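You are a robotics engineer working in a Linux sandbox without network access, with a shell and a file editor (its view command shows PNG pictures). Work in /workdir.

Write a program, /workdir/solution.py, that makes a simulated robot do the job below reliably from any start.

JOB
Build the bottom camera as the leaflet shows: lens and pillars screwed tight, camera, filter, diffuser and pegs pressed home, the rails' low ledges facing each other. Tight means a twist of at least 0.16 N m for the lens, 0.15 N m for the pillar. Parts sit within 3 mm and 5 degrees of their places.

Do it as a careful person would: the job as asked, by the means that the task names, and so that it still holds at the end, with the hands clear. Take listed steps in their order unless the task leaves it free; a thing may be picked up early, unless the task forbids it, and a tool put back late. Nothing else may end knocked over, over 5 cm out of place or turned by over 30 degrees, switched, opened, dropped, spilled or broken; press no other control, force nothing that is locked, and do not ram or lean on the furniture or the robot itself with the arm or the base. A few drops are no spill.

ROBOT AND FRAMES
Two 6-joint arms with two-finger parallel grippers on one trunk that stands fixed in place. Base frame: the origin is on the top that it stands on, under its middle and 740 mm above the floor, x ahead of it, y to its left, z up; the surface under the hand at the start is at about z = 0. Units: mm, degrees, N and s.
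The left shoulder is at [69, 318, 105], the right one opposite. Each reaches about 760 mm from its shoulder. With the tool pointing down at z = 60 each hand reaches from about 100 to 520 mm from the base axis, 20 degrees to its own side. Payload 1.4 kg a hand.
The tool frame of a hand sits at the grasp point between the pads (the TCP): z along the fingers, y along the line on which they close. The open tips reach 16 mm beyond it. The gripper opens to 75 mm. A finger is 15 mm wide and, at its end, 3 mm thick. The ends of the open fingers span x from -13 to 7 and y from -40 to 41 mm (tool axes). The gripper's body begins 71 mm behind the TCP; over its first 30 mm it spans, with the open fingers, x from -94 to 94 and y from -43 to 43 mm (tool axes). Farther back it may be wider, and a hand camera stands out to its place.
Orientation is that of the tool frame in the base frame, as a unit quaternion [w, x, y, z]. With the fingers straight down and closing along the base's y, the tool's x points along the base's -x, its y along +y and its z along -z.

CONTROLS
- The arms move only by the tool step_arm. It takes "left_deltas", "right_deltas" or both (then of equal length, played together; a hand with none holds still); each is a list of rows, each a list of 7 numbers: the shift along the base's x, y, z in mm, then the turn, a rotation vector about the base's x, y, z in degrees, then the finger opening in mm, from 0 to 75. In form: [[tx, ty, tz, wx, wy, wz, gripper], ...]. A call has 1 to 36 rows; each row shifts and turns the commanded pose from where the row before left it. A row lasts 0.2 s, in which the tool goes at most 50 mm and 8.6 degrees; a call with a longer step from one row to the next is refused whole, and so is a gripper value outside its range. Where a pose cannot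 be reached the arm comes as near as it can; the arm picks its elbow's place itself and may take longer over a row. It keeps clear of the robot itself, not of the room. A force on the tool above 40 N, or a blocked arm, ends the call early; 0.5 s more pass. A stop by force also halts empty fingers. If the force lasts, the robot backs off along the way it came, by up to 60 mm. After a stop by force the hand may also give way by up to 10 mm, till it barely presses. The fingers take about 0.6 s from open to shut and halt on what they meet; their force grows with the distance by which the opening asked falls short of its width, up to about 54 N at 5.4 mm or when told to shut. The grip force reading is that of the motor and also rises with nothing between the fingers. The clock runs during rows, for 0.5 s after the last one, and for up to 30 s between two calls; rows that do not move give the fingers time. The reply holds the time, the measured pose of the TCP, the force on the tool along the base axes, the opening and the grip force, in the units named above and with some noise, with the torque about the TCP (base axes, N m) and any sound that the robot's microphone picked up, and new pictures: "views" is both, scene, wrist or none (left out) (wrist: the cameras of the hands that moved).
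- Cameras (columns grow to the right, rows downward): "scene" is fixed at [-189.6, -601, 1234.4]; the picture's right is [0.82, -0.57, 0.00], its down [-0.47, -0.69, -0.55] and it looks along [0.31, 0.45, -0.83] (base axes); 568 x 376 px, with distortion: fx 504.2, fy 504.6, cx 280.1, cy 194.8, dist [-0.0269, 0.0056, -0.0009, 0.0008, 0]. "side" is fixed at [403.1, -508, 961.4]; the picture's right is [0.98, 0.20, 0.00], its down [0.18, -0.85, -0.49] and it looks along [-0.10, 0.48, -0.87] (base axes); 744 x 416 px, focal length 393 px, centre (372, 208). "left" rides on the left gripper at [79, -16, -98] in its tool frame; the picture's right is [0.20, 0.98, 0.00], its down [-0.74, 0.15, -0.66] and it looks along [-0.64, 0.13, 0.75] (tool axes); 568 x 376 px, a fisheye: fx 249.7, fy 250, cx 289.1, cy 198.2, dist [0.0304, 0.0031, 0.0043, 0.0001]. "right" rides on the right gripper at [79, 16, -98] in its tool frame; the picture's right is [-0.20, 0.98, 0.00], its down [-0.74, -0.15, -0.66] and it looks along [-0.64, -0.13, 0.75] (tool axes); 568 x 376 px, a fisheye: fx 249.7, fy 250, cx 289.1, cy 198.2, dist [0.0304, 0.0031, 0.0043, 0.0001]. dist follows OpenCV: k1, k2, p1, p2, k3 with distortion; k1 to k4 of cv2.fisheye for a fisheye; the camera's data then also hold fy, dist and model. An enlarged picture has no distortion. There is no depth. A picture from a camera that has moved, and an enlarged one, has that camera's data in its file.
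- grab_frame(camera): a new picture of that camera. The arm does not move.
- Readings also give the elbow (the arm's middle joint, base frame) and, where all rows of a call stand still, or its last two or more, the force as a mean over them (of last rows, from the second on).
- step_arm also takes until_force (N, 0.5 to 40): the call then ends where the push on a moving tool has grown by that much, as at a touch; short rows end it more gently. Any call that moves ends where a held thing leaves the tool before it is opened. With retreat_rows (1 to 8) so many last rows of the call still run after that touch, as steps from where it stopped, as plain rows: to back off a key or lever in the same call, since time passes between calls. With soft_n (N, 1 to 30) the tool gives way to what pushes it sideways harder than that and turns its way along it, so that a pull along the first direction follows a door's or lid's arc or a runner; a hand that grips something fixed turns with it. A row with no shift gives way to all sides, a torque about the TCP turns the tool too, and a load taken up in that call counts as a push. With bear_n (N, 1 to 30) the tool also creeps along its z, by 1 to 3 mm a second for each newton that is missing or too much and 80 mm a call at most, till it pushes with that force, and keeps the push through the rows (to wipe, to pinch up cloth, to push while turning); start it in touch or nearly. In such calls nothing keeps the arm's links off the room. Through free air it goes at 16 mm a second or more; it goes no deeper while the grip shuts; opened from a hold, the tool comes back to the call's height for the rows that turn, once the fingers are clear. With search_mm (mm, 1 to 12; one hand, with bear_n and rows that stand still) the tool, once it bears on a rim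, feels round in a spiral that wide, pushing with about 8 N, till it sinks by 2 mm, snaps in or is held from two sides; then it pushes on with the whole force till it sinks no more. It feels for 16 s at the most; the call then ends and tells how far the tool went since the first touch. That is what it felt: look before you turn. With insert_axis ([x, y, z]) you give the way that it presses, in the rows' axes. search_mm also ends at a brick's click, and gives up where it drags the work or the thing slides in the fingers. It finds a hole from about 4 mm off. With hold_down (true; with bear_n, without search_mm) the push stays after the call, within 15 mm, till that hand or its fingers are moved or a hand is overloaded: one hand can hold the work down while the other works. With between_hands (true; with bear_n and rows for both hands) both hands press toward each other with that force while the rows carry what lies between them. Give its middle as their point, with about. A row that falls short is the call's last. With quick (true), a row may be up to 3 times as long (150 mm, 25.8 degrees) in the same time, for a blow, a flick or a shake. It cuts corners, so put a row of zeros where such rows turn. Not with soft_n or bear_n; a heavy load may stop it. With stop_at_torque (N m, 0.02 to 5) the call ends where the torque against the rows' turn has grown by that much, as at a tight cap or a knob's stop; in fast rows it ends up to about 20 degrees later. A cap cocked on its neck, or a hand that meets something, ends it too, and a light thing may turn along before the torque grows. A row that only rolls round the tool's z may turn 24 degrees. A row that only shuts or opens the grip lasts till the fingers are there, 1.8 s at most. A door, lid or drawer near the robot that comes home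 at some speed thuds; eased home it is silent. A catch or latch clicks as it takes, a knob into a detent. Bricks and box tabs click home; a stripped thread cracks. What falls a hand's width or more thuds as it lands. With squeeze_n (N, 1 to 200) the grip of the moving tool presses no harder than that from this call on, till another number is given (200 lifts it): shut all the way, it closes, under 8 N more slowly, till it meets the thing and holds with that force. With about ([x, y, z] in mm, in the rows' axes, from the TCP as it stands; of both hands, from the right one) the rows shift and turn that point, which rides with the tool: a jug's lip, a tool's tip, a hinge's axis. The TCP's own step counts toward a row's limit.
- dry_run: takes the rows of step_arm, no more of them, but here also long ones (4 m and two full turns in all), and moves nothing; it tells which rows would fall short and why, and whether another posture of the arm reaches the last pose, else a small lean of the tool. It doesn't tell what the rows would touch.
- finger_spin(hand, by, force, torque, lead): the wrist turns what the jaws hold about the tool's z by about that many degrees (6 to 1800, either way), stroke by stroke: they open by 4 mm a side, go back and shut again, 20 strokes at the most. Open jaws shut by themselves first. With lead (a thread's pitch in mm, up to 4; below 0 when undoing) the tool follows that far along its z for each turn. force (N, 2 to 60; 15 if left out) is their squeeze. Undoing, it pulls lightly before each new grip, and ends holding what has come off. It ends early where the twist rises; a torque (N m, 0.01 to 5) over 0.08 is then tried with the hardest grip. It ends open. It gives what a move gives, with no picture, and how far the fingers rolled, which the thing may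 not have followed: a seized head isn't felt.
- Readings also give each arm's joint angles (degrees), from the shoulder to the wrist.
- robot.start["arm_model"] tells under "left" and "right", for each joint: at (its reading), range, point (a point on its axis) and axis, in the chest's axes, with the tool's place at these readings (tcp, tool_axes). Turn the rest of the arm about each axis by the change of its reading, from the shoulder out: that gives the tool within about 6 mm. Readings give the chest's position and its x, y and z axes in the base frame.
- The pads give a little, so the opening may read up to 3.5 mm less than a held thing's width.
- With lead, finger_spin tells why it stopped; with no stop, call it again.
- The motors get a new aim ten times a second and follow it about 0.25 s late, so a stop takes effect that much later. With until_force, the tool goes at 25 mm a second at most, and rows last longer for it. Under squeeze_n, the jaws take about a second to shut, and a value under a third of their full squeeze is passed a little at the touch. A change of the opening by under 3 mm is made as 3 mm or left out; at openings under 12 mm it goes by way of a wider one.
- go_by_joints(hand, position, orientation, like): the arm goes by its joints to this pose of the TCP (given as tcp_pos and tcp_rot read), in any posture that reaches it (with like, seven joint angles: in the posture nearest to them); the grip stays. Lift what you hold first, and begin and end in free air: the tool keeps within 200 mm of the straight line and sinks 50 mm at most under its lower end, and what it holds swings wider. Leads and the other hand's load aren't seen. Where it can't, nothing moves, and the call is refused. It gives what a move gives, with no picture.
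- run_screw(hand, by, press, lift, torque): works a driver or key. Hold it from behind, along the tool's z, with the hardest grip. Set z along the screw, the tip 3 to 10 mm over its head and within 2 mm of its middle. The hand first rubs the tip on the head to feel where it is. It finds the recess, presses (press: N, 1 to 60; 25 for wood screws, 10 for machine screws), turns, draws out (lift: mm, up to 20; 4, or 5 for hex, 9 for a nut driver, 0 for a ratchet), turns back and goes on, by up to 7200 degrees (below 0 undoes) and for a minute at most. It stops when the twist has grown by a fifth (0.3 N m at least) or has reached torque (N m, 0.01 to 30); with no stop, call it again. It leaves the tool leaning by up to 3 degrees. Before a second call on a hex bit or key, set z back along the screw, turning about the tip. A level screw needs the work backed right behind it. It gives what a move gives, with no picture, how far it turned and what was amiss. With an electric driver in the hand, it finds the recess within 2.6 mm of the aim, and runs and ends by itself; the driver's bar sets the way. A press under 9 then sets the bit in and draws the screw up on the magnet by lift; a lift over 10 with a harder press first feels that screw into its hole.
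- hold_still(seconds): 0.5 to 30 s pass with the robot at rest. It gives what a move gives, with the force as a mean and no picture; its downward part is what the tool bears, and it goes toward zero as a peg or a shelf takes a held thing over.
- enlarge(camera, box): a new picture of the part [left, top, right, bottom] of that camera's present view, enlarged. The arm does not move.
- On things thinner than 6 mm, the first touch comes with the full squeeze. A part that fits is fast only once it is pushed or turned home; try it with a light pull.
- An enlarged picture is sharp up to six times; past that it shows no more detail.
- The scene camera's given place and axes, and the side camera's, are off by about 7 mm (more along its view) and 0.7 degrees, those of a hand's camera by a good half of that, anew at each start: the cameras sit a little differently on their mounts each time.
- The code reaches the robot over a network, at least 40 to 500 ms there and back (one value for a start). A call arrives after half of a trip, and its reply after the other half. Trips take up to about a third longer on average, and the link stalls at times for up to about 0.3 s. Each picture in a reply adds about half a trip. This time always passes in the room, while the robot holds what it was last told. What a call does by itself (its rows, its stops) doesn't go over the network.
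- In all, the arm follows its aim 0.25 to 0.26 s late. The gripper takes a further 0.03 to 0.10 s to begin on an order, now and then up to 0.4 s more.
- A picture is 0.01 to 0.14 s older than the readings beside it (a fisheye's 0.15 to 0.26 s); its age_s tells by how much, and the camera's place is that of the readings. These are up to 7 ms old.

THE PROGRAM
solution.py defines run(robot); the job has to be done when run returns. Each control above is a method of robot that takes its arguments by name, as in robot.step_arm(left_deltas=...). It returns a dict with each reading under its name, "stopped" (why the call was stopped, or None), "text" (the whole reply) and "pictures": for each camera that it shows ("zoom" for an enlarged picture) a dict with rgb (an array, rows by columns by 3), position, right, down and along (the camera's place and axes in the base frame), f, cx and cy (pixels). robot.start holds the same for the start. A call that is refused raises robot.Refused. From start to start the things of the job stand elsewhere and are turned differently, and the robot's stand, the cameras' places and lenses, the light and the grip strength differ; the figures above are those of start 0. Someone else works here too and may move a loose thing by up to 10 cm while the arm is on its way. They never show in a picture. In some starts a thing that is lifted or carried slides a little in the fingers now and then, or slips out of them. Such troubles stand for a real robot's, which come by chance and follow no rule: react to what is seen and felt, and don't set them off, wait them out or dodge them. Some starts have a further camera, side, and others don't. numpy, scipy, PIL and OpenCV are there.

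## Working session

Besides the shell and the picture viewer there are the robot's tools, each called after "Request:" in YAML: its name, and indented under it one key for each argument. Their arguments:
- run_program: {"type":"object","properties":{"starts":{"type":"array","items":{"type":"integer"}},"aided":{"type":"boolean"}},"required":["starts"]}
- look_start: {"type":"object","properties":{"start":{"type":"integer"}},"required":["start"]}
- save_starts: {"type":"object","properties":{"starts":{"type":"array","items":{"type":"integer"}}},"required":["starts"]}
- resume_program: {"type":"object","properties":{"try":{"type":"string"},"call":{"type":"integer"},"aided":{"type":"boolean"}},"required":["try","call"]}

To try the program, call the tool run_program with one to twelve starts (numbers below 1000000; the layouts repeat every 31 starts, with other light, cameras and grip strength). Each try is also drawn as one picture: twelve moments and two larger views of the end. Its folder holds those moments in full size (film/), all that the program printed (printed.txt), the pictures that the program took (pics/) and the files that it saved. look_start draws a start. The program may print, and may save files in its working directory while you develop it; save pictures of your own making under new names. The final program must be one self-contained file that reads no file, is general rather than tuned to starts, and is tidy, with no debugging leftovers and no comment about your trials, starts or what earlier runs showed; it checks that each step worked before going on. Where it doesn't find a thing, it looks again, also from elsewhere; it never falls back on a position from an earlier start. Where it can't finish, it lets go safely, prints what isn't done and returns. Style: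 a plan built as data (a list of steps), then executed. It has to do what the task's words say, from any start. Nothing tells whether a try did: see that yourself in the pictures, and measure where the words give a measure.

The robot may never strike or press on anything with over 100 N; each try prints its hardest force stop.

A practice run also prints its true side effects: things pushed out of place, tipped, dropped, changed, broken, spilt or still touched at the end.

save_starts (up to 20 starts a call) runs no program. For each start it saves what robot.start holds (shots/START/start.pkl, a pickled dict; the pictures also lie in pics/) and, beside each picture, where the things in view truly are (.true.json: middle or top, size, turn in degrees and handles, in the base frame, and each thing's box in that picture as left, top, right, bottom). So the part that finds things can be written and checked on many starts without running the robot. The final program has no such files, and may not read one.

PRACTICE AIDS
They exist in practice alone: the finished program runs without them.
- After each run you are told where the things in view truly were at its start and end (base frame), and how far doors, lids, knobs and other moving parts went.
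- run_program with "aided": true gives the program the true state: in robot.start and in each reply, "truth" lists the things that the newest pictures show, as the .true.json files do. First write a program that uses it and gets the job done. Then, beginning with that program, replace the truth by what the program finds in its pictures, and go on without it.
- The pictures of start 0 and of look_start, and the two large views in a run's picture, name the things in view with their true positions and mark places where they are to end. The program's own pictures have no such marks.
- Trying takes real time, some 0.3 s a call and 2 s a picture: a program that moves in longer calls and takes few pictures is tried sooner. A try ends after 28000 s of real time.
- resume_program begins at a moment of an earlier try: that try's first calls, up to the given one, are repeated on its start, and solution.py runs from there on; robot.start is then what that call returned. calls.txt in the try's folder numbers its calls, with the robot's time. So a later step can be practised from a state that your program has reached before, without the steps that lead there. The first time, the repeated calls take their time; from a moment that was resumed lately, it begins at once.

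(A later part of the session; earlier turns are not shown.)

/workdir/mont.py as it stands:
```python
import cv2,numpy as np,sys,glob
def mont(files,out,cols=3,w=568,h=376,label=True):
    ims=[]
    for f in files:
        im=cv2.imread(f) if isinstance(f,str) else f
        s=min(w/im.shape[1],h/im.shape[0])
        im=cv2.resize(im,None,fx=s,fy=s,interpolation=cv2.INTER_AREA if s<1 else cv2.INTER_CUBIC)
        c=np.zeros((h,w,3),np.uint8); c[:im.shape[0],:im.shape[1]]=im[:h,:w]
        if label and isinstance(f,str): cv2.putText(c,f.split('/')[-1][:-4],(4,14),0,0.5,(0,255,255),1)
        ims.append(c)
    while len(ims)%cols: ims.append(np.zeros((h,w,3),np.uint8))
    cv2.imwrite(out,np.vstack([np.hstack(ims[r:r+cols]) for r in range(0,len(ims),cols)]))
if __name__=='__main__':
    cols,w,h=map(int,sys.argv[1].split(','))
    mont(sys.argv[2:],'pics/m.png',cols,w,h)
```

```bash
cd /workdir; awk '$1>=686 && $1<=730' runs/035_start3/texts.txt | grep -v "enlarge\|grab_frame" | cut -c1-420
```

```text
686 step_arm {'left_deltas': (28, [-338.5, -113.9, 7.8, -114.6, 17.9, 46.2])} [] ('l', [-58.8, 7.6, 0.0, 137.2, 73.9, 50.5, 37.9], [0.4, -0.9, -1.0], [0.09, 0.01, 0.0], 24.6)
688 step_arm {'left_deltas': (9, [1.2, 1.4, -22.4, 1.0, -0.6, 0.1])} [] ('l', [-57.9, 10.7, 0.0, 139.1, 68.4, 50.3, 39.2], [0.9, -0.7, 1.0], [0.01, 0.1, -0.03], 24.6)
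690 step_arm {'left_deltas': (7, [-0.3, 4.3, -16.1, 2.9, -0.5, -0.9])} [] ('l', [-58.2, 11.9, 0.0, 139.4, 67.0, 49.8, 38.8], [-1.3, 0.2, 4.1], [0.02, 0.09, -0.03], 24.6)
691 step_arm {'left_deltas': (3, [0.0, 0.0, 0.0, 0.0, -0.0, -0.0]), 'squeeze_n': 200} [] ('l', [-58.2, 11.9, 0.0, 139.8, 64.7, 49.8, 38.8], [-0.7, -1.2, 0.6], [-0.02, 0.03, 0.03], 38.6)
692 step_arm {'left_deltas': (10, [-9.3, 25.2, 40.6, 1.4, -0.4, -0.3])} [] ('l', [-63.5, 9.7, 0.0, 132.2, 77.2, 53.0, 33.1], [1.7, 0.8, -1.4], [0.04, -0.03, 0.03], 38.6)
695 step_arm {'left_deltas': (2, [0.5, 8.0, -8.1, 3.4, -0.7, -1.2])} [] ('l', [-63.8, 9.7, 0.0, 131.5, 76.6, 54.5, 32.8], [0.0, -0.5, -2.1], [-0.07, 0.01, 0.07], 38.6)
696 step_arm {'left_deltas': (3, [0.0, 0.0, 0.0, -0.0, -0.0, -0.0]), 'squeeze_n': 200} [] ('l', [-63.8, 9.7, 0.0, 131.4, 76.4, 54.7, 32.5], [1.1, 1.3, -0.8], [-0.04, 0.06, 0.03], 38.6)
697 step_arm {'left_deltas': (3, [0.0, 0.0, 0.0, -0.0, -0.0, -0.0]), 'squeeze_n': 200} [] ('l', [-63.8, 9.7, 0.0, 131.4, 76.4, 54.7, 32.5], [0.4, -0.3, -0.8], [-0.1, 0.05, 0.05], 38.6)
698 step_arm {'left_deltas': (9, [-10.3, 24.4, 35.9, 0.8, -0.3, -0.2])} [] ('l', [-67.9, 9.3, 0.0, 122.3, 86.4, 57.4, 28.0], [0.1, 0.5, -1.9], [0.02, -0.04, 0.01], 38.6)
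699 go_by_joints {'hand': 'left', 'position': [208.0, 380.29999999999995, 111.69999999999995], 'orientation': [0.2029835589975545, 0.7359403912423664, -0.5389563463038526, 0.3559711675031011]} [] ('l', [-67.9, 9.4, 0.0, 122.4, 86.4, 57.4, 28.1], [-0.1, -0.5, -0.1], [0.0, 0.01, 0.01], 38.6)
700 go_by_joints {'hand': 'right', 'position': [209.80000000000007, -560.1000000000001, 183.59999999999994], 'orientation': [0.29507156353228703, 0.4681135312986795, 0.8151977094197088, -0.17104148258990215]} [] ('r', [-60.4, -19.3, 0.0, 114.4, 46.9, 90.1, -0.7], [-1.1, 0.7, -2.4], [0.01, 0.1, -0.03], 39.4)
701 step_arm {'left_deltas': (7, [-0.3, -26.8, 16.6, 32.1, -3.8, -15.4])} [] ('l', [-51.4, -17.2, 0.0, 123.4, 79.2, 68.6, 34.6], [0.0, 1.7, 2.3], [-0.05, 0.0, -0.02], 38.6)
703 step_arm {'left_deltas': (3, [0.0, 0.0, 0.0, -0.0, 0.0, 0.0]), 'squeeze_n': 200} [] ('l', [-51.4, -17.2, 0.0, 123.4, 79.2, 68.7, 34.6], [-0.1, 2.3, 1.1], [-0.05, -0.02, -0.01], 38.6)
704 step_arm {'left_deltas': (12, [27.6, -43.5, -18.0, 24.5, 12.9, -31.9])} [] ('l', [-12.7, -15.4, 0.0, 120.1, 74.0, 91.1, 39.8], [1.0, 0.9, 1.6], [0.03, 0.06, 0.04], 38.6)
706 step_arm {'left_deltas': (8, [0.5, 1.9, -9.8, 1.5, -1.4, 1.2])} [] ('l', [-12.2, -15.6, 0.0, 122.9, 70.7, 91.3, 40.4], [0.9, 2.1, 1.1], [-0.07, 0.03, -0.05], 38.6)
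708 step_arm {'left_deltas': (10, [-0.7, -0.1, -30.4, -0.0, 0.1, -0.1])} [] ('l', [-12.1, -14.9, 0.0, 129.3, 63.6, 91.3, 40.5], [3.2, 1.7, 1.6], [-0.02, 0.05, -0.03], 38.6)
710 step_arm {'left_deltas': (3, [0.0, 0.0, 0.0, -0.0, 0.0, -0.0]), 'squeeze_n': 200} [] ('l', [-12.1, -14.9, 0.0, 129.4, 63.6, 91.3, 40.5], [3.0, 1.9, 1.6], [-0.06, 0.05, -0.02], 25.0)
711 step_arm {'left_deltas': (6, [0.9, -0.4, 33.1, -0.1, -0.4, 0.0])} [] ('l', [-12.1, -16.1, 0.0, 124.8, 69.6, 91.3, 40.5], [-1.6, -0.3, -2.5], [0.0, -0.03, -0.05], 24.6)
713 step_arm {'left_deltas': (21, [149.9, -262.6, -3.7, -5.6, -5.8, -57.3])} [] ('l', [26.4, 44.3, 0.0, 54.1, 85.1, 70.6, 28.0], [-6.4, 2.4, -2.0], [0.05, -0.07, 0.04], 24.6)
714 go_by_joints {'hand': 'left', 'position': [387.9999999999999, 53.70000000000007, 96.10000000000002], 'orientation': [-0.10400530440579046, -0.019000969074134764, 0.9850502388433042, -0.1360069365306492]} [] ('l', [26.4, 44.4, 0.0, 54.0, 85.1, 70.7, 28.0], [0.8, 0.8, -0.3], [-0.02, 0.02, 0.03], 24.6)
715 step_arm {'left_deltas': (13, [-0.7, -2.9, 1.9, 0.2, 0.8, 0.7])} [] ('l', [26.7, 44.4, 0.0, 52.9, 85.3, 70.4, 28.5], [-2.6, 1.5, -0.8], [-0.07, -0.04, -0.06], 24.6)
716 go_by_joints {'hand': 'left', 'position': [389.5000000000001, 49.99999999999992, 100.79999999999995], 'orientation': [-0.09799461044463433, -0.019998900090741678, 0.9849458294690279, -0.14099224563972887]} [] ('l', [26.6, 44.4, 0.0, 52.8, 85.3, 70.4, 28.6], [0.0, 0.3, 0.0], [-0.02, 0.04, 0.0], 24.6)
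717 step_arm {'left_deltas': (15, [-2.3, 1.7, -3.0, 0.3, 1.3, -0.8])} [] ('l', [26.7, 44.5, 0.0, 53.1, 85.7, 70.3, 28.4], [-6.5, 3.0, -3.6], [-0.03, -0.02, 0.04], 24.6)
718 go_by_joints {'hand': 'left', 'position': [387.3, 50.69999999999994, 99.49999999999994], 'orientation': [-0.10494905959434991, -0.019990297065590513, 0.9845221304803318, -0.13893256460585401]} [] ('l', [26.6, 44.5, 0.0, 53.0, 85.7, 70.3, 28.4], [-0.2, 0.0, 0.0], [-0.04, -0.01, -0.01], 24.6)
719 step_arm {'left_deltas': (3, [0.0, 0.0, 0.0, 0.0, -0.0, 0.0]), 'squeeze_n': 200} [] ('l', [26.6, 44.5, 0.0, 53.0, 85.7, 70.3, 28.4], [0.8, 0.2, -0.8], [-0.08, 0.06, -0.01], 24.6)
720 step_arm {'left_deltas': (4, [14.3, -7.6, 13.1, -2.0, -3.3, 0.1])} [] ('l', [26.5, 44.8, 0.0, 48.6, 85.7, 70.3, 28.4], [-6.4, 3.6, -4.1], [0.0, -0.05, -0.03], 24.6)
721 go_by_joints {'hand': 'left', 'position': [401.00000000000017, 45.400000000000006, 113.49999999999991], 'orientation': [-0.07201227914047961, -0.01500255815426656, 0.9851679854635033, -0.15502643426075433]} [] ('l', [26.5, 44.8, 0.0, 48.5, 85.7, 70.4, 28.4], [0.4, -1.1, -0.8], [0.01, 0.04, 0.0], 24.6)
722 go_by_joints {'hand': 'right', 'position': [205.40000000000003, -557.0000000000001, 175.70000000000005], 'orientation': [0.27895286094941274, 0.4699205901298351, 0.8208612861629674, -0.16597195310968652]} [] ('r', [-60.3, -19.4, 0.0, 114.1, 46.8, 90.2, -0.6], [0.5, -0.3, 1.2], [0.03, -0.03, -0.02], 39.4)
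723 step_arm {'left_deltas': (25, [14.1, -20.0, -31.1, 9.3, -10.3, -7.0])} [] ('l', [30.9, 52.3, 0.0, 37.5, 85.5, 75.9, 19.4], [-5.6, 3.4, -0.5], [-0.05, -0.06, 0.05], 24.6)
724 go_by_joints {'hand': 'left', 'position': [419.69999999999993, 21.300000000000097, 92.70000000000013], 'orientation': [-0.015000915083730878, 0.10400634458053502, 0.9860601515039186, -0.12900786972008677]} [] ('l', [30.8, 52.3, 0.0, 37.3, 85.3, 75.9, 19.5], [1.1, -1.3, 0.6], [-0.03, -0.02, 0.0], 24.6)
725 step_arm {'left_deltas': (23, [-2.5, 6.3, -9.2, 0.2, 2.5, -0.5])} [] ('l', [30.3, 53.3, 0.0, 35.9, 85.3, 75.1, 19.0], [-9.3, 4.6, -2.0], [-0.12, -0.25, 0.01], 24.6)
726 go_by_joints {'hand': 'left', 'position': [425.40000000000003, 20.499999999999993, 92.09999999999997], 'orientation': [-0.010998867175018542, 0.10398928965471994, 0.9848985606721071, -0.13798578819568608]} [] ('l', [30.4, 53.5, 0.0, 35.4, 85.0, 75.1, 18.9], [-6.3, 2.9, -3.0], [-0.07, -0.04, 0.02], 24.6)
727 step_arm {'left_deltas': (34, [-8.4, 7.0, -9.6, 2.5, 2.4, 0.7])} [] ('l', [30.7, 51.3, 0.0, 39.6, 83.2, 75.9, 19.0], [-7.5, 2.7, -1.0], [-0.08, -0.11, -0.02], 24.6)
728 go_by_joints {'hand': 'left', 'position': [422.8999999999999, 21.199999999999996, 92.00000000000011], 'orientation': [-0.005000992795614632, 0.10802144438527701, 0.9851955807360911, -0.13302640836335045]} [] ('l', [30.7, 51.3, 0.0, 39.3, 83.1, 75.9, 19.0], [-0.1, 0.2, 0.5], [0.0, -0.01, -0.03], 24.6)
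729 step_arm {'left_deltas': (3, [0.0, 0.0, 0.0, 0.0, -0.0, 0.0]), 'squeeze_n': 200} [] ('l', [30.7, 51.3, 0.0, 39.3, 83.0, 75.9, 19.0], [0.5, 0.3, 0.8], [-0.03, -0.03, 0.03], 24.6)
```

```bash
cd /workdir; for s in 1 2 3; do echo == $s; grep -B16 -A3 "hand doesn't get" runs/035_start$s/log.txt | cut -c1-170 | grep -v "obs base OK"; done
```

```text
== 1
[468 1165]      obs pillar OK  q0.78 v0.6 s5 [ 1.17  1.38  1.02  0.25 -0.13 -0.01] 0.81s
[468 1165]      obs filter OK  q1.00 v0.6 s6 [ 0.15 -0.99 -0.67  0.06  0.21 -0.17] 0.42s
[468 1165]      obs pillar OK  q0.73 v0.4 s2 [-0.26 -0.9  -1.08 -0.19 -0.02  0.1 ] 0.06s
[468 1165]       miss [ 2.08  1.26 -1.15 -0.39 -0.28 -0.03] sag [-0.19 -0.66  0.36 -0.07 -0.11 -0.1 ]
[470 1169]      obs pillar OK  q0.67 v0.6 s9 [-1.56 -0.41  0.13 -0.1  -0.1   0.12] 0.73s
[470 1169]      obs filter OK  q0.98 v0.5 s4 [-0.58  0.59 -0.08 -0.06 -0.36 -0.07] 0.21s
[470 1169]      obs pillar OK  q0.71 v0.5 s3 [-0.96 -0.3  -0.1  -0.01  0.06  0.17] 0.06s
[470 1169]       miss [2.   1.79 1.47 0.12 0.04 0.16] sag [-0.19 -0.64  0.2   0.02 -0.13  0.01]
[472 1173]      obs pillar OK  q0.73 v0.6 s3 [-0.81  3.45  3.42  2.82  1.44 -0.02] 1.66s
[472 1173]      obs filter BAD q0.45 v0.5 s5 [-0.11  0.69  1.   -0.04 -0.02  0.02] 0.72s
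[472 1173]      obs pillar BAD q0.29 v0.5 s1 [ 0.04  0.43  0.52  0.04 -0.19  0.04] 0.06s
[472 1173]       miss [-0.51  2.94 -1.76 -2.6  -1.6  -0.01] sag [-0.18 -0.42 -0.16  0.16 -0.08  0.06]
[474 1178]      obs pillar OK  q0.80 v0.5 s13 [ 0.39  0.6  -2.32  0.37  0.45  2.06] 0.90s
[474 1178]      obs filter OK  q0.96 v0.6 s19 [ 1.08 -0.1   2.5   0.25 -0.04  0.16] 0.36s
[474 1178]      obs pillar BAD q0.23 v0.3 s2 [ 0.31  0.43  1.12  0.2   0.12 -0.11] 0.07s
[474 1178]       miss [  2.38   0.08 -11.    -2.06  -0.39  -1.69] sag [-0.06  0.4  -0.33  0.31  0.25  0.08]
[474 1178] TROUBLE the hand doesn't get to where it is sent
[483 1202]      obs pillar OK  q0.81 v1.0 s9 [ 0.59 -3.08 -1.66 -1.03 -0.81 -0.88] 0.67s
[483 1202]      obs lens OK  q0.86 v0.1 s0 [-0.13  0.04 -0.01  0.01  0.12 -0.02] 0.19s
[483 1202]      obs filter OK  q0.87 v0.8 s7 [ 0.13  0.82  0.27 -0.18  0.03  0.09] 0.06s
== 2
[990 2276] ROUTE ring light [('left', 6, array([327., 248., 100.,  -0.,   0., -90.]))] 7.3
[993 2285]      obs ring light OK  q0.73 v0.9 s6 [-0.62 -0.83  1.55  0.42  0.6  -0.09] 0.64s
[993 2285]       miss [ 0.03  4.41 14.02  0.13 -0.4  -0.05] sag [0. 0. 0. 0. 0. 0.]
[995 2288]      obs ring light OK  q0.57 v0.9 s7 [-1.04  0.49  1.33  0.18  0.04 -0.18] 0.05s
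[995 2288]       miss [-2.37  2.9  -9.34  1.24  1.45  0.49] sag [0.03 0.35 0.81 0.03 0.27 0.37]
[997 2291]      obs ring light OK  q0.73 v0.9 s3 [-0.03  0.02  0.89  0.29  0.42  0.01] 0.05s
[997 2291]       miss [-1.25  0.61 -0.77 -0.02 -0.12 -0.24] sag [0.07 0.38 0.76 0.04 0.25 0.25]
[997 2291]       miss [ 5.17  8.03 27.6  -0.02 -0.12 -0.24] sag [0.07 0.38 0.76 0.04 0.25 0.25]
[999 2294]      obs ring light OK  q0.79 v0.8 s2 [-0.73 -0.03  0.48  0.08  0.24  0.07] 0.05s
[999 2294]       miss [ 1.7  -2.67  7.59 -1.03 -0.2  -0.14] sag [0.04 0.28 0.24 0.14 0.47 0.23]
[1001 2296]      obs ring light OK  q0.74 v0.9 s2 [-0.47  0.03  0.21  0.08  0.34  0.08] 0.05s
[1001 2296]       miss [ 1.16 -0.51  8.36 -1.11  0.29 -0.05] sag [-0.1   0.02  0.02  0.26  0.91  0.1 ]
[1003 2298]      obs ring light OK  q0.78 v0.9 s1 [-0.24  0.27  0.26  0.04  0.29  0.1 ] 0.05s
[1003 2298]       miss [ 1.01 -0.75  8.31 -0.94  0.1  -0.18] sag [-0.22 -0.13 -0.43  0.54  1.25 -0.06]
[1005 2300]      obs ring light OK  q0.76 v0.8 s1 [ 0.22  0.02 -0.13  0.07  0.13  0.01] 0.05s
[1005 2300]       miss [-1.66 -4.39  6.57 -1.47 -0.26 -0.43] sag [-0.09 -0.31 -0.61  0.18  1.55 -0.14]
[1005 2300] TROUBLE the hand doesn't get to where it is sent
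[1014 2319]      obs ring light OK  q0.74 v1.0 s3 [ 2.2  -0.05  0.04 -0.19 -0.48  0.01] 0.56s
[1014 2319] ROUTE ring light [('left', 5, array([327., 248., 100.,  -0.,   0., -90.]))] 7.9
[1019 2334]      obs ring light OK  q0.83 v1.0 s11 [ 3.06 -0.48  0.16 -0.55 -0.8   0.26] 0.55s
== 3
[172 520]       miss [ 1.97  0.46 -0.25  0.05 -0.17 -0.22] sag [ 0.62  0.17 -0.2  -0.16 -0.1   0.85]
[172 520]       miss [ 2.05  0.38 30.75  0.05 -0.17 -0.22] sag [ 0.62  0.17 -0.2  -0.16 -0.1   0.85]
[174 524]      obs lens OK  q0.66 v1.0 s0 [ 0.37  0.36 -0.17  0.04  0.06 -0.39] 0.50s
[174 524]       miss [ 1.12 -1.75  0.08 -0.01 -0.01  0.07] sag [ 0.71  0.1  -0.2  -0.07 -0.14  0.76]
[176 527]      obs lens OK  q0.63 v1.0 s0 [ 0.05 -0.14  0.19  0.02  0.02 -0.04] 0.45s
[176 527]       miss [ 0.75 -0.79 -1.12  0.1  -0.13  0.16] sag [ 0.62  0.06 -0.09 -0.14 -0.12  0.72]
[179 531]      obs lens OK  q0.60 v0.8 s4 [-7.03  2.95  0.5   0.45  0.74  1.29] 1.12s
[181 541]      obs lens OK  q0.55 v0.8 s0 [ 0.04 -0.02 -0.01 -0.03 -0.04 -0.03] 0.07s
[181 541]       miss [ 3.55 -0.62 21.2  -0.66 -0.67 -0.13] sag [0. 0. 0. 0. 0. 0.]
[183 544]      obs lens OK  q0.56 v0.8 s0 [ 0.07 -0.03 -0.05  0.    0.01  0.03] 0.05s
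[183 544]       miss [ 8.63  0.16 17.94 -0.1  -2.58  0.21] sag [-0.07 -1.57 -1.64  1.35 -0.71  0.02]
[186 547]      obs lens OK  q0.57 v0.8 s0 [ 0.04  0.07 -1.03  2.49  1.31  0.01] 1.37s
[186 547]      obs pillar OK  q0.74 v0.2 s2 [ 0.72  1.11 -0.48  0.11 -0.01 -0.13] 0.64s
[186 547]       miss [ 9.56 -0.16 18.71  0.16 -3.49 -0.7 ] sag [0. 0. 0. 0. 0. 0.]
[188 552]      obs lens OK  q0.56 v0.8 s0 [ 0.    0.08  0.42 -0.35 -0.09 -0.09] 1.45s
[188 552]       miss [10.52  0.44 17.5   0.22 -3.39 -0.04] sag [ 0.08 -1.73 -1.36  0.7  -1.24  0.05]
[188 552] TROUBLE the hand doesn't get to where it is sent
[192 559] ROUTE lens [('left', 18, array([370., 187.,  17., -96.,  47.,  96.])), ('left', 24, array([201., 276.,   0.,   0.,   0., -26.])), ('left', 0, array([ 209.,  115
[194 569]      obs lens OK  q0.60 v0.8 s0 [-0.32 -0.27 -0.06 -0.03  0.14 -1.09] 0.76s
[194 569]      obs pillar OK  q0.85 v0.2 s3 [ 0.77  0.94 -0.84  0.08  0.03  0.13] 0.55s
```

```bash
cd /workdir; awk '$1>=455 && $1<=476' runs/035_start1/texts.txt | grep -v "enlarge\|grab_frame" | cut -c1-330; echo; awk '$1>=992 && $1<=1008' runs/035_start2/texts.txt | grep -v "enlarge\|grab_frame" | cut -c1-330;  echo; awk '$1>=177 && $1<=192' runs/035_start3/texts.txt | grep -v "enlarge\|grab_frame" | cut -c1-330; grep -A1 "STEP 1 " runs/035_start3/log.txt | cut -c1-300; python mont.py 3,500,500 runs/035_start1/ov/0{470,474}.jpg runs/035_start2/ov/{1001,1005}.jpg runs/035_start3/ov/0{183,188}.jpg
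```

```text
455 step_arm {'right_deltas': (15, [9.8, 3.7, 14.9, 3.8, 5.7, 98.0])} [] ('r', [74.6, 50.9, 0.0, 40.0, 73.0, 67.3, -46.4], [-3.8, -8.6, -2.8], [0.01, -0.04, -0.08], 39.3)
457 step_arm {'right_deltas': (8, [-3.1, 0.2, 0.1, -0.2, -0.8, 0.7])} [] ('r', [74.8, 51.6, 0.0, 38.8, 74.4, 66.4, -47.4], [-2.4, -8.2, -2.8], [0.03, 0.05, 0.0], 39.3)
459 step_arm {'right_deltas': (9, [-1.6, 1.4, 1.6, -0.3, 0.2, -1.4])} [] ('r', [75.0, 51.4, 0.0, 38.5, 74.0, 66.6, -46.6], [-1.6, -7.4, -2.5], [0.08, 0.05, 0.03], 39.3)
461 step_arm {'right_deltas': (9, [0.4, 0.2, -0.7, -0.1, -0.1, 0.0])} [] ('r', [75.0, 52.1, 0.0, 37.4, 74.7, 67.0, -46.7], [-2.0, -8.6, -3.1], [0.06, 0.0, 0.1], 39.3)
463 step_arm {'right_deltas': (3, [0.0, 0.0, 0.0, -0.0, -0.0, 0.0]), 'squeeze_n': 32} [] ('r', [75.1, 52.7, 0.0, 36.2, 75.7, 67.2, -46.6], [-2.8, -8.8, 0.7], [0.22, -0.11, 0.01], 25.2)
464 step_arm {'right_deltas': (18, [-3.1, -4.0, -16.8, -4.6, -12.3, -96.3])} [] ('r', [82.7, 52.3, 0.0, 37.1, 75.1, 112.1, 50.7], [-0.2, -9.9, 2.0], [0.1, 0.23, 0.08], 25.2)
465 step_arm {'right_deltas': (1, [-0.4, 0.5, 3.4, 0.9, 1.0, -0.0])} [] ('r', [82.6, 52.3, 0.0, 37.0, 75.2, 112.1, 50.7], [-0.9, -7.5, 1.3], [0.18, 0.17, 0.03], 25.2)
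466 step_arm {'right_deltas': (3, [0.0, 0.0, 0.0, 0.0, -0.0, -0.0]), 'squeeze_n': 200} [] ('r', [82.6, 53.4, 0.0, 37.0, 75.8, 112.1, 50.7], [0.0, -3.4, -0.3], [0.03, 0.0, 0.02], 39.1)
467 step_arm {'right_deltas': (16, [8.7, 3.2, 12.6, 4.1, 5.1, 97.7])} [] ('r', [74.6, 52.6, 0.0, 36.8, 75.0, 67.0, -47.1], [-1.6, -2.8, 1.3], [-0.02, -0.07, -0.03], 39.1)
469 step_arm {'right_deltas': (9, [-3.0, 0.4, 0.5, -0.6, -0.7, -0.8])} [] ('r', [74.7, 52.1, 0.0, 37.3, 74.6, 66.6, -47.1], [-2.2, -7.6, -2.0], [0.07, -0.01, 0.04], 39.1)
471 step_arm {'right_deltas': (9, [-2.3, -0.1, -0.5, -0.2, -0.1, -0.1])} [] ('r', [75.0, 52.2, 0.0, 37.3, 74.4, 67.0, -46.6], [-3.4, -9.7, -2.3], [0.03, 0.04, 0.08], 39.1)
473 step_arm {'right_deltas': (8, [5.3, 0.5, 10.4, 4.9, 1.7, 0.5])} [] ('r', [73.9, 49.2, 0.0, 45.4, 68.7, 65.3, -46.6], [2.2, 9.2, 1.5], [-0.06, -0.04, -0.06], 39.1)
475 go_by_joints {'hand': 'left', 'position': [208.50000000000006, 560.5, 182.99999999999997], 'orientation': [0.2918981453178257, -0.47683361409795494, 0.8117167602673783, 0.16894104985860464]} [] ('l', [-60.4, -18.9, 0.0, 112.8, 46.1, 89.8, 0.2], [1.1, 2.5, 2.8], [0.02, -0.06, -0.03], 38.9)
476 step_arm {'right_deltas': (3, [1.8, -5.6, -19.8, -3.7, 0.0, -0.4])} [] ('r', [73.9, 49.4, 0.0, 45.3, 69.3, 65.4, -46.9], [-2.2, -4.6, -1.3], [0.02, 0.03, -0.04], 39.1)

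992 step_arm {'left_deltas': (17, [-41.8, -450.7, -97.7, -12.5, 49.7, 71.5])} [] ('l', [54.3, 56.0, 0.0, 43.4, 74.4, 61.2, 105.6], [-4.7, 6.4, -1.1], [0.07, -0.04, -0.02], 33.1)
994 step_arm {'left_deltas': (7, [-3.5, 0.4, -6.5, 1.0, -0.4, 0.1])} [] ('l', [54.6, 57.9, 0.0, 45.2, 72.4, 60.4, 106.4], [5.9, -5.5, -0.5], [-0.01, 0.05, -0.05], 33.1)
996 step_arm {'left_deltas': (7, [1.4, -1.3, 7.4, -1.0, -1.0, -0.4])} [] ('l', [54.7, 57.1, 0.0, 44.6, 72.2, 60.8, 105.7], [5.2, -6.7, 0.9], [0.03, 0.06, -0.05], 33.1)
998 step_arm {'left_deltas': (11, [-5.6, -8.5, -27.7, 0.1, 0.2, 0.2])} [] ('l', [55.6, 58.2, 0.0, 47.6, 66.7, 60.4, 107.1], [4.9, -7.3, 1.5], [0.01, 0.03, -0.08], 33.1)
1000 step_arm {'left_deltas': (7, [-1.2, 1.5, -3.9, 0.5, 0.1, 0.1])} [] ('l', [55.4, 57.5, 0.0, 48.9, 66.3, 59.9, 107.2], [6.3, -5.3, 3.2], [0.01, -0.05, 0.01], 33.1)
1002 step_arm {'left_deltas': (6, [-1.0, 0.4, -4.3, 0.6, -0.0, 0.1])} [] ('l', [55.5, 57.6, 0.0, 48.6, 66.4, 60.1, 107.2], [6.0, -4.4, 3.1], [-0.04, -0.03, -0.03], 33.1)
1004 step_arm {'left_deltas': (7, [-0.8, 0.8, -4.2, 0.5, 0.0, 0.2])} [] ('l', [56.0, 57.6, 0.0, 49.3, 65.1, 60.2, 107.4], [4.9, -6.0, 3.0], [0.02, -0.06, -0.05], 33.1)
1006 step_arm {'left_deltas': (3, [-0.5, 6.2, -15.0, 2.6, -0.4, 0.1])} [] ('l', [56.1, 57.0, 0.0, 50.5, 63.9, 60.8, 107.8], [2.3, -2.5, 5.9], [-0.02, -0.11, -0.04], 33.1)
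1007 step_arm {'left_deltas': (3, [0.0, 0.0, 0.0, -0.0, -0.0, -0.0]), 'squeeze_n': 200} [] ('l', [56.1, 57.0, 0.0, 50.5, 63.9, 60.9, 107.8], [2.9, -2.4, 4.3], [0.0, -0.09, -0.03], 33.1)
1008 step_arm {'left_deltas': (3, [0.0, 0.0, 0.0, -0.0, -0.0, -0.0]), 'squeeze_n': 200} [] ('l', [56.1, 57.0, 0.0, 50.5, 63.9, 60.9, 107.8], [2.5, -3.5, 5.2], [0.03, -0.07, -0.07], 33.1)

177 step_arm {'left_deltas': (3, [0.0, 0.0, 0.0, -0.0, -0.0, 0.0]), 'squeeze_n': 200} [] ('l', [-62.3, -14.0, 0.0, 139.7, 51.7, 92.2, 88.8], [-0.1, 1.7, 1.7], [0.02, 0.04, 0.03], 33.1)
178 step_arm {'left_deltas': (6, [2.5, 4.6, 33.2, 1.0, -0.6, 0.0])} [] ('l', [-62.2, -16.4, 0.0, 135.2, 58.6, 92.3, 88.9], [0.0, 0.2, -3.6], [0.01, -0.08, -0.03], 33.1)
180 step_arm {'left_deltas': (35, [128.9, -258.4, -11.8, 77.2, 42.5, -197.9])} [] ('l', [26.0, 8.6, 0.0, 111.8, 57.4, 90.8, -36.6], [-0.5, 0.4, 0.3], [0.02, -0.03, 0.01], 33.1)
182 step_arm {'left_deltas': (8, [1.9, 2.2, -12.1, -0.6, -1.4, 2.0])} [] ('l', [26.1, 8.4, 0.0, 112.8, 55.0, 92.1, -36.2], [2.8, -1.6, 10.1], [0.01, 0.13, -0.05], 33.1)
184 step_arm {'left_deltas': (8, [-6.5, 0.5, -13.6, 0.3, 2.0, -0.0])} [] ('l', [26.3, 8.2, 0.0, 113.4, 54.1, 92.5, -36.7], [0.5, -2.4, 18.3], [0.05, 0.17, -0.03], 33.1)
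185 go_by_joints {'hand': 'left', 'position': [326.0, 206.00000000000003, 47.699999999999875], 'orientation': [0.03398588179855988, 0.5207836593249923, 0.8526457992403425, 0.024989618969529382]} [] ('l', [26.4, 8.0, 0.0, 113.3, 54.3, 92.8, -36.7], [0.9, -0.8, 4.3], [-0.02, 0.03, 0.0], 33.1)
187 step_arm {'left_deltas': (8, [-8.9, 1.1, -14.8, -0.5, 2.5, 1.5])} [] ('l', [26.2, 8.3, 0.0, 113.2, 54.2, 92.8, -36.2], [2.2, -3.0, 11.3], [0.06, 0.13, -0.01], 33.1)
189 step_arm {'left_deltas': (3, [0.0, 0.0, 0.0, -0.0, -0.0, 0.0]), 'squeeze_n': 200} [] ('l', [26.1, 8.3, 0.0, 113.2, 53.8, 92.8, -36.2], [2.6, -1.7, 10.4], [0.08, 0.14, -0.02], 33.1)
190 step_arm {'left_deltas': (5, [7.3, -1.6, 24.5, -0.2, -1.4, 0.1])} [] ('l', [25.9, 8.2, 0.0, 112.0, 56.6, 91.6, -36.1], [-2.5, 1.2, -1.4], [0.03, -0.06, -0.02], 33.1)
191 go_by_joints {'hand': 'left', 'position': [323.2999999999999, 206.40000000000003, 53.6999999999999], 'orientation': [0.0260050714834571, 0.5141002593268061, 0.8571671638970293, 0.017003315969952734]} [] ('l', [25.9, 8.2, 0.0, 112.0, 56.6, 91.7, -36.1], [0.5, 0.0, -0.4], [0.06, 0.01, 0.0], 33.1)
192 go_by_joints {'hand': 'right', 'position': [210.39999999999998, -558.3, 183.60000000000005], 'orientation': [0.29608676613557927, 0.4691374774242794, 0.8142386068728431, -0.1710501250310273]} [] ('r', [-59.9, -20.6, 0.0, 113.2, 46.5, 90.4, -0.2], [-1.8, 0.0, 2.0], [0.01, 0.05, -0.01], 40.2)
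[164 479] STEP 1 lens cpu 211 MB 120
[164 479] ROUTE lens [('left', 18, array([330., 178.,  17., -90.,  53.,  90.])), ('left', 23, array([191., 383.,   0.,   0.,   0.,  87.])), ('left', 0, array([ 209.,  116.,   56.,    0.,    0., -156.]))] 20.3
```

View /workdir/pics/m.png

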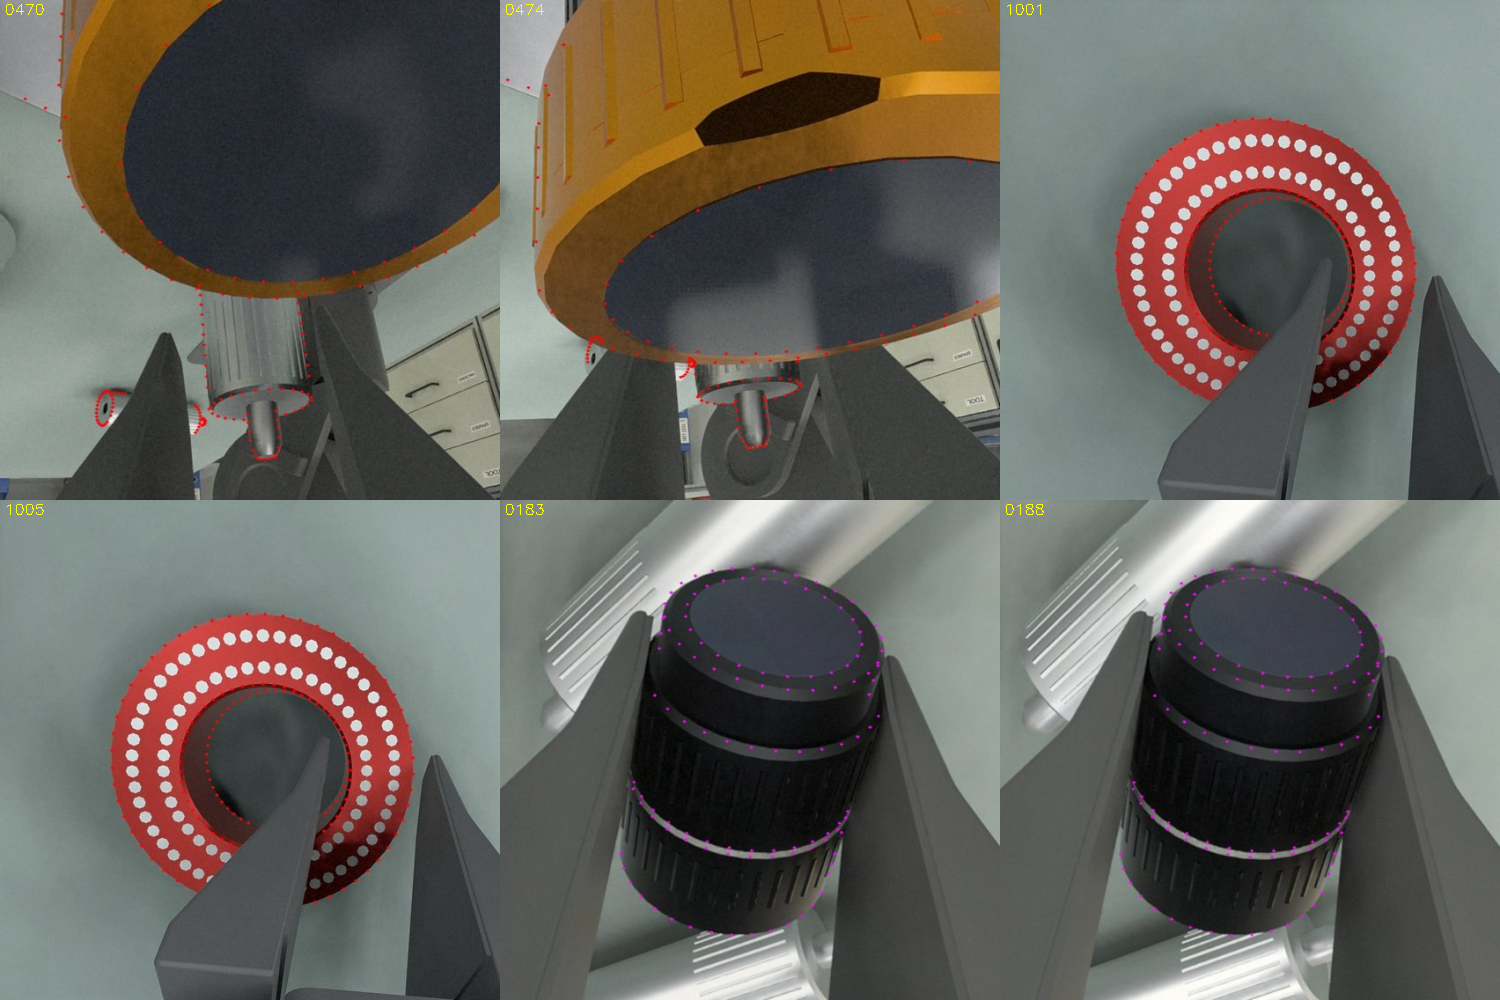

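```bash
cd /workdir; awk '/STEP 10 /,0' runs/035_start2/log.txt | cut -c1-190 | grep -v "obs base OK" | grep -v "obs peg OK  q0.[0-5]" | head -70; grep STOCK runs/035_start2/log.txt; python mont.py 4,480,320 $(ls runs/035_start2/ov/1{09[6-9],1[0-9][0-9]}.jpg 2>/dev/null | awk 'NR<=4 || NR%3==0' | head -16)
```

```text
[1097 2482] STEP 10 peg cpu 565 MB 115
[1097 2482] ROUTE peg [('left', 3, array([354., 183.,  91.,  -0.,   0., -90.]))] 2.1
[1100 2491]      obs peg BAD q0.27 v1.0 s13 [-0.62  3.89 10.31 -0.41  1.17 -0.06] 1.07s
[1100 2491]      obs peg holder OK  q0.79 v0.5 s3 [-0.85  1.08 -1.43  0.04  0.16  0.11] 0.25s
[1100 2491]      obs peg BAD q0.52 v0.5 s1 [ 0.69 -0.68 -0.02 -0.56 -0.6   0.01] 0.48s
[1101 2491]      obs peg BAD q0.25 v1.0 s15 [ 0.41  3.09 11.23 -0.58  1.09 -0.01] 0.73s
[1101 2491]      obs peg holder OK  q0.74 v0.5 s0 [ 0.22  0.09 -0.44  0.03  0.02 -0.02] 0.42s
[1101 2491]      obs peg BAD q0.57 v0.5 s1 [ 0.63 -0.75 -0.05 -0.56 -0.59  0.01] 0.21s
[1101 2491] TROUBLE the peg is not where it was
[1109 2503]      obs peg BAD q0.26 v1.0 s14 [-0.1   4.08  9.01 -1.82  1.55  0.01] 1.07s
[1109 2503]      obs peg holder BAD q0.59 v0.7 s1 [ 0.57 -0.3  -0.86 -0.06  0.    0.08] 0.52s
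[1109 2503]      obs peg BAD q0.36 v0.7 s1 [ 0.05 -1.82 -0.32 -0.55 -0.42 -0.04] 0.32s
[1112 2510]      obs peg BAD q0.27 v1.0 s0 [-1.21 -0.38 -0.6   0.38  0.13 -0.03] 0.80s
[1112 2510]      obs peg holder BAD q0.48 v0.5 s1 [ 0.53 -0.35  1.06 -0.2  -0.1   0.27] 0.44s
[1112 2510]      obs peg BAD q0.32 v1.0 s5 [-2.04 -3.71 -0.14 -0.3   0.13 -0.17] 0.30s
[1113 2510]      obs peg OK  q0.73 v1.0 s2 [-3.73 -4.85 -0.35 -0.01  0.06 -5.81] 0.31s
[1113 2510]      obs peg OK  q0.78 v0.8 s1 [ 0.36  3.06  0.51  0.01 -0.07 -6.1 ] 0.14s
[1115 2516]      obs peg BAD q0.06 v1.0 s1 [-1.62 -0.43 -0.1  -0.03  0.31  0.01] 0.41s
[1115 2516]    CONFIRM peg [494.41 616.62   7.  ] 0.61 [0.09 0.17] 0
[1117 2519]      obs peg holder BAD q0.53 v0.4 s2 [ 0.76 -0.78 -0.82 -0.07  0.   -0.23] 0.47s
[1117 2519]      obs peg BAD q0.14 v1.0 s5 [-2.03 -3.71  0.1  -0.62  0.04 -0.04] 0.36s
[1117 2519]      obs peg BAD q0.03 v1.0 s0 [ 0.48  0.18  0.02  0.02 -0.09 -0.01] 0.24s
[1117 2519]    CONFIRM peg [398.5  486.91   7.  ] 0.21 [0.15 0.18] 0
[1119 2522]      obs peg holder BAD q0.53 v0.6 s1 [-0.1   1.47 -0.62  0.16  0.12 -0.01] 0.47s
[1119 2522]      obs peg BAD q0.27 v1.0 s3 [-2.4  -2.33 -0.01 -0.13  0.08 -0.02] 0.40s
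[1119 2522]      obs peg BAD q0.08 v1.0 s17 [-2.83 -5.71  0.64  1.13 -0.35 -0.02] 0.24s
[1119 2522]      obs peg BAD q0.07 v1.0 s0 [ 0.29  0.39  0.06  0.05 -0.07  0.01] 0.23s
[1119 2522]    CONFIRM peg [445.16 530.61   7.  ] 0.17 [0.02 0.01] 0
[1121 2527]      obs peg BAD q0.20 v1.0 s6 [-2.51  1.62  2.72 -2.23 -1.49 -0.04] 0.94s
[1121 2527]      obs peg holder BAD q0.37 v0.7 s2 [ 0.8  -1.   -0.17 -0.13 -0.01 -0.48] 0.46s
[1121 2527]      obs peg BAD q0.29 v1.0 s2 [-2.45  0.94 -0.3  -0.05  0.28  0.09] 0.26s
[1121 2527]      obs peg BAD q0.50 v0.4 s3 [-1.99 -0.88 -0.14 -0.6  -0.75  0.1 ] 0.21s
[1122 2527]      obs peg OK  q0.78 v0.8 s1 [-2.64 -5.   -0.72 -0.11  0.09  1.49] 0.30s
[1122 2527]      obs peg OK  q0.83 v0.8 s2 [-4.45 -4.63 -1.25 -0.16  0.13  1.47] 0.13s
[1124 2532]    CONFIRM peg [493.93 658.04   6.99] 0.72 [0.08 0.  ] 0
[1126 2537]      obs peg OK  q0.79 v1.0 s3 [-9.5  -0.78 -2.19 -0.    0.18  0.01] 0.34s
[1126 2537]      obs peg OK  q0.82 v1.0 s3 [-8.19 -0.68 -2.51 -0.01  0.31  0.04] 0.13s
[1128 2541]      obs peg OK  q0.68 v1.0 s0 [ 2.82 -1.09 -0.14  0.   -0.01 -3.25] 0.30s
[1128 2541]      obs peg OK  q0.77 v0.9 s4 [-9.92 -0.04 -1.53 -0.04  0.24 -4.52] 0.15s
[1130 2544]      obs peg OK  q0.60 v0.6 s3 [-6.39 -6.85 -1.31 -0.15  0.15  0.31] 0.14s
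[1132 2547]      obs peg OK  q0.75 v0.5 s5 [-10.37   8.16  -0.39   0.09   0.12   5.47] 0.39s
[1132 2547]      obs peg OK  q0.74 v0.5 s5 [-3.64  7.59 -0.56  0.08  0.12  6.  ] 0.20s
[1132 2547]      obs peg OK  q0.79 v0.4 s4 [-3.55 -6.68  0.7  -0.14  0.06  6.21] 0.18s
[1132 2547]      obs peg OK  q0.96 v0.4 s3 [-10.93  -0.42  -0.06  -0.03   0.08   7.48] 0.19s
[1134 2551]      obs peg OK  q0.88 v0.4 s2 [-3.99 -3.59 -0.16 -0.04  0.09 -4.66] 0.28s
[1134 2551]      obs peg OK  q0.91 v0.3 s2 [-9.89 -1.97 -0.29  0.01  0.09 -5.59] 0.12s
[1149 2575]      obs peg OK  q0.70 v0.7 s8 [  9.61 -14.32  -0.48  -0.23  -0.06   8.11] 0.17s
[1152 2583]      obs peg BAD q0.30 v1.0 s15 [ 2.26 -6.04 -0.12 -0.34 -0.21 -0.3 ] 0.38s
[1152 2583]    CONFIRM peg [499.42 612.1    6.99] 0.62 [0.35 0.18] 0
[1154 2589]    CONFIRM peg [499.42 612.1    6.99] 0.62 [0.07 0.12] 0
[1156 2592]      obs peg BAD q0.29 v1.0 s5 [-2.57 -2.51  0.07  0.17 -0.29  0.  ] 0.38s
[1156 2592]    CONFIRM peg [479.04 611.91   6.99] 0.54 [0.07 0.14] 0
[1158 2597]      obs rail OK  q0.82 v0.6 s1 [-0.49  0.05 -0.1  -0.03 -0.1  -0.41] 0.37s
[1158 2597]      obs peg OK  q0.87 v0.4 s1 [-4.28  3.2  -0.03 -0.    0.    0.48] 0.10s
[1158 2597]      obs peg OK  q0.87 v0.4 s1 [-3.75  1.96 -0.02 -0.    0.    0.48] 0.09s
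[1158 2597]    CONFIRM peg [439.24  21.15   7.  ] 0.51 [0.66 0.66] 0.0
[1160 2600]      obs rail OK  q0.89 v0.8 s11 [ 2.82  2.55  0.65  0.19 -0.66  0.06] 0.55s
[1160 2600]    CONFIRM peg [439.24  21.15   7.  ] 0.51 [0 0] 0.0
[1162 2603]      obs rail OK  q0.96 v0.6 s2 [ 0.18 -1.18  0.56 -0.22 -0.24 -0.32] 0.48s
[1162 2603]      obs peg OK  q0.92 v0.3 s0 [-0.04  1.29 -0.01 -0.    0.   -0.01] 0.15s
[1162 2603]      obs peg OK  q0.92 v0.3 s0 [-0.07  0.04 -0.   -0.01  0.   -0.  ] 0.13s
[1162 2603]    CONFIRM peg [439.24  21.15   7.  ] 0.51 [0.67 0.67] 1.1
[1164 2609]      obs rail OK  q0.86 v0.7 s6 [ 2.01  1.38  0.54  0.51 -0.39 -0.24] 0.51s
[1164 2609]    CONFIRM peg [439.24  21.15   7.  ] 0.51 [0 0] 1.1
[1164 2609] TROUBLE no way to bring the peg to its place
[1168 2623]      obs rail OK  q0.91 v0.9 s1 [ 0.65 -0.82 -0.21 -0.21 -0.25 -0.01] 0.65s
[1171 2627]      obs peg OK  q0.88 v0.7 s2 [-0.99 -1.52  1.55 -0.08 -0.01  0.29] 0.15s
[1171 2627]      obs rail OK  q1.00 v0.7 s3 [-0.08  1.34  0.98  0.11 -0.04  0.15] 0.35s
[1171 2627] TROUBLE no way to bring the peg to its place
[1175 2637]      obs peg OK  q0.82 v0.4 s3 [-0.94  0.68 -0.05  0.05  0.11 -0.2 ] 0.35s
[107 371] STOCK base 6; plate 2; peg holder [385. 526.   7.]; peg 77; peg 27; peg 24; peg 24; ring light 2; diffuser 5; rail 5 y-1; rail 6 y-0; camera 6; filter 6; lens 14; pillar 4; pillar 8; pillar 5; pillar 9
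```

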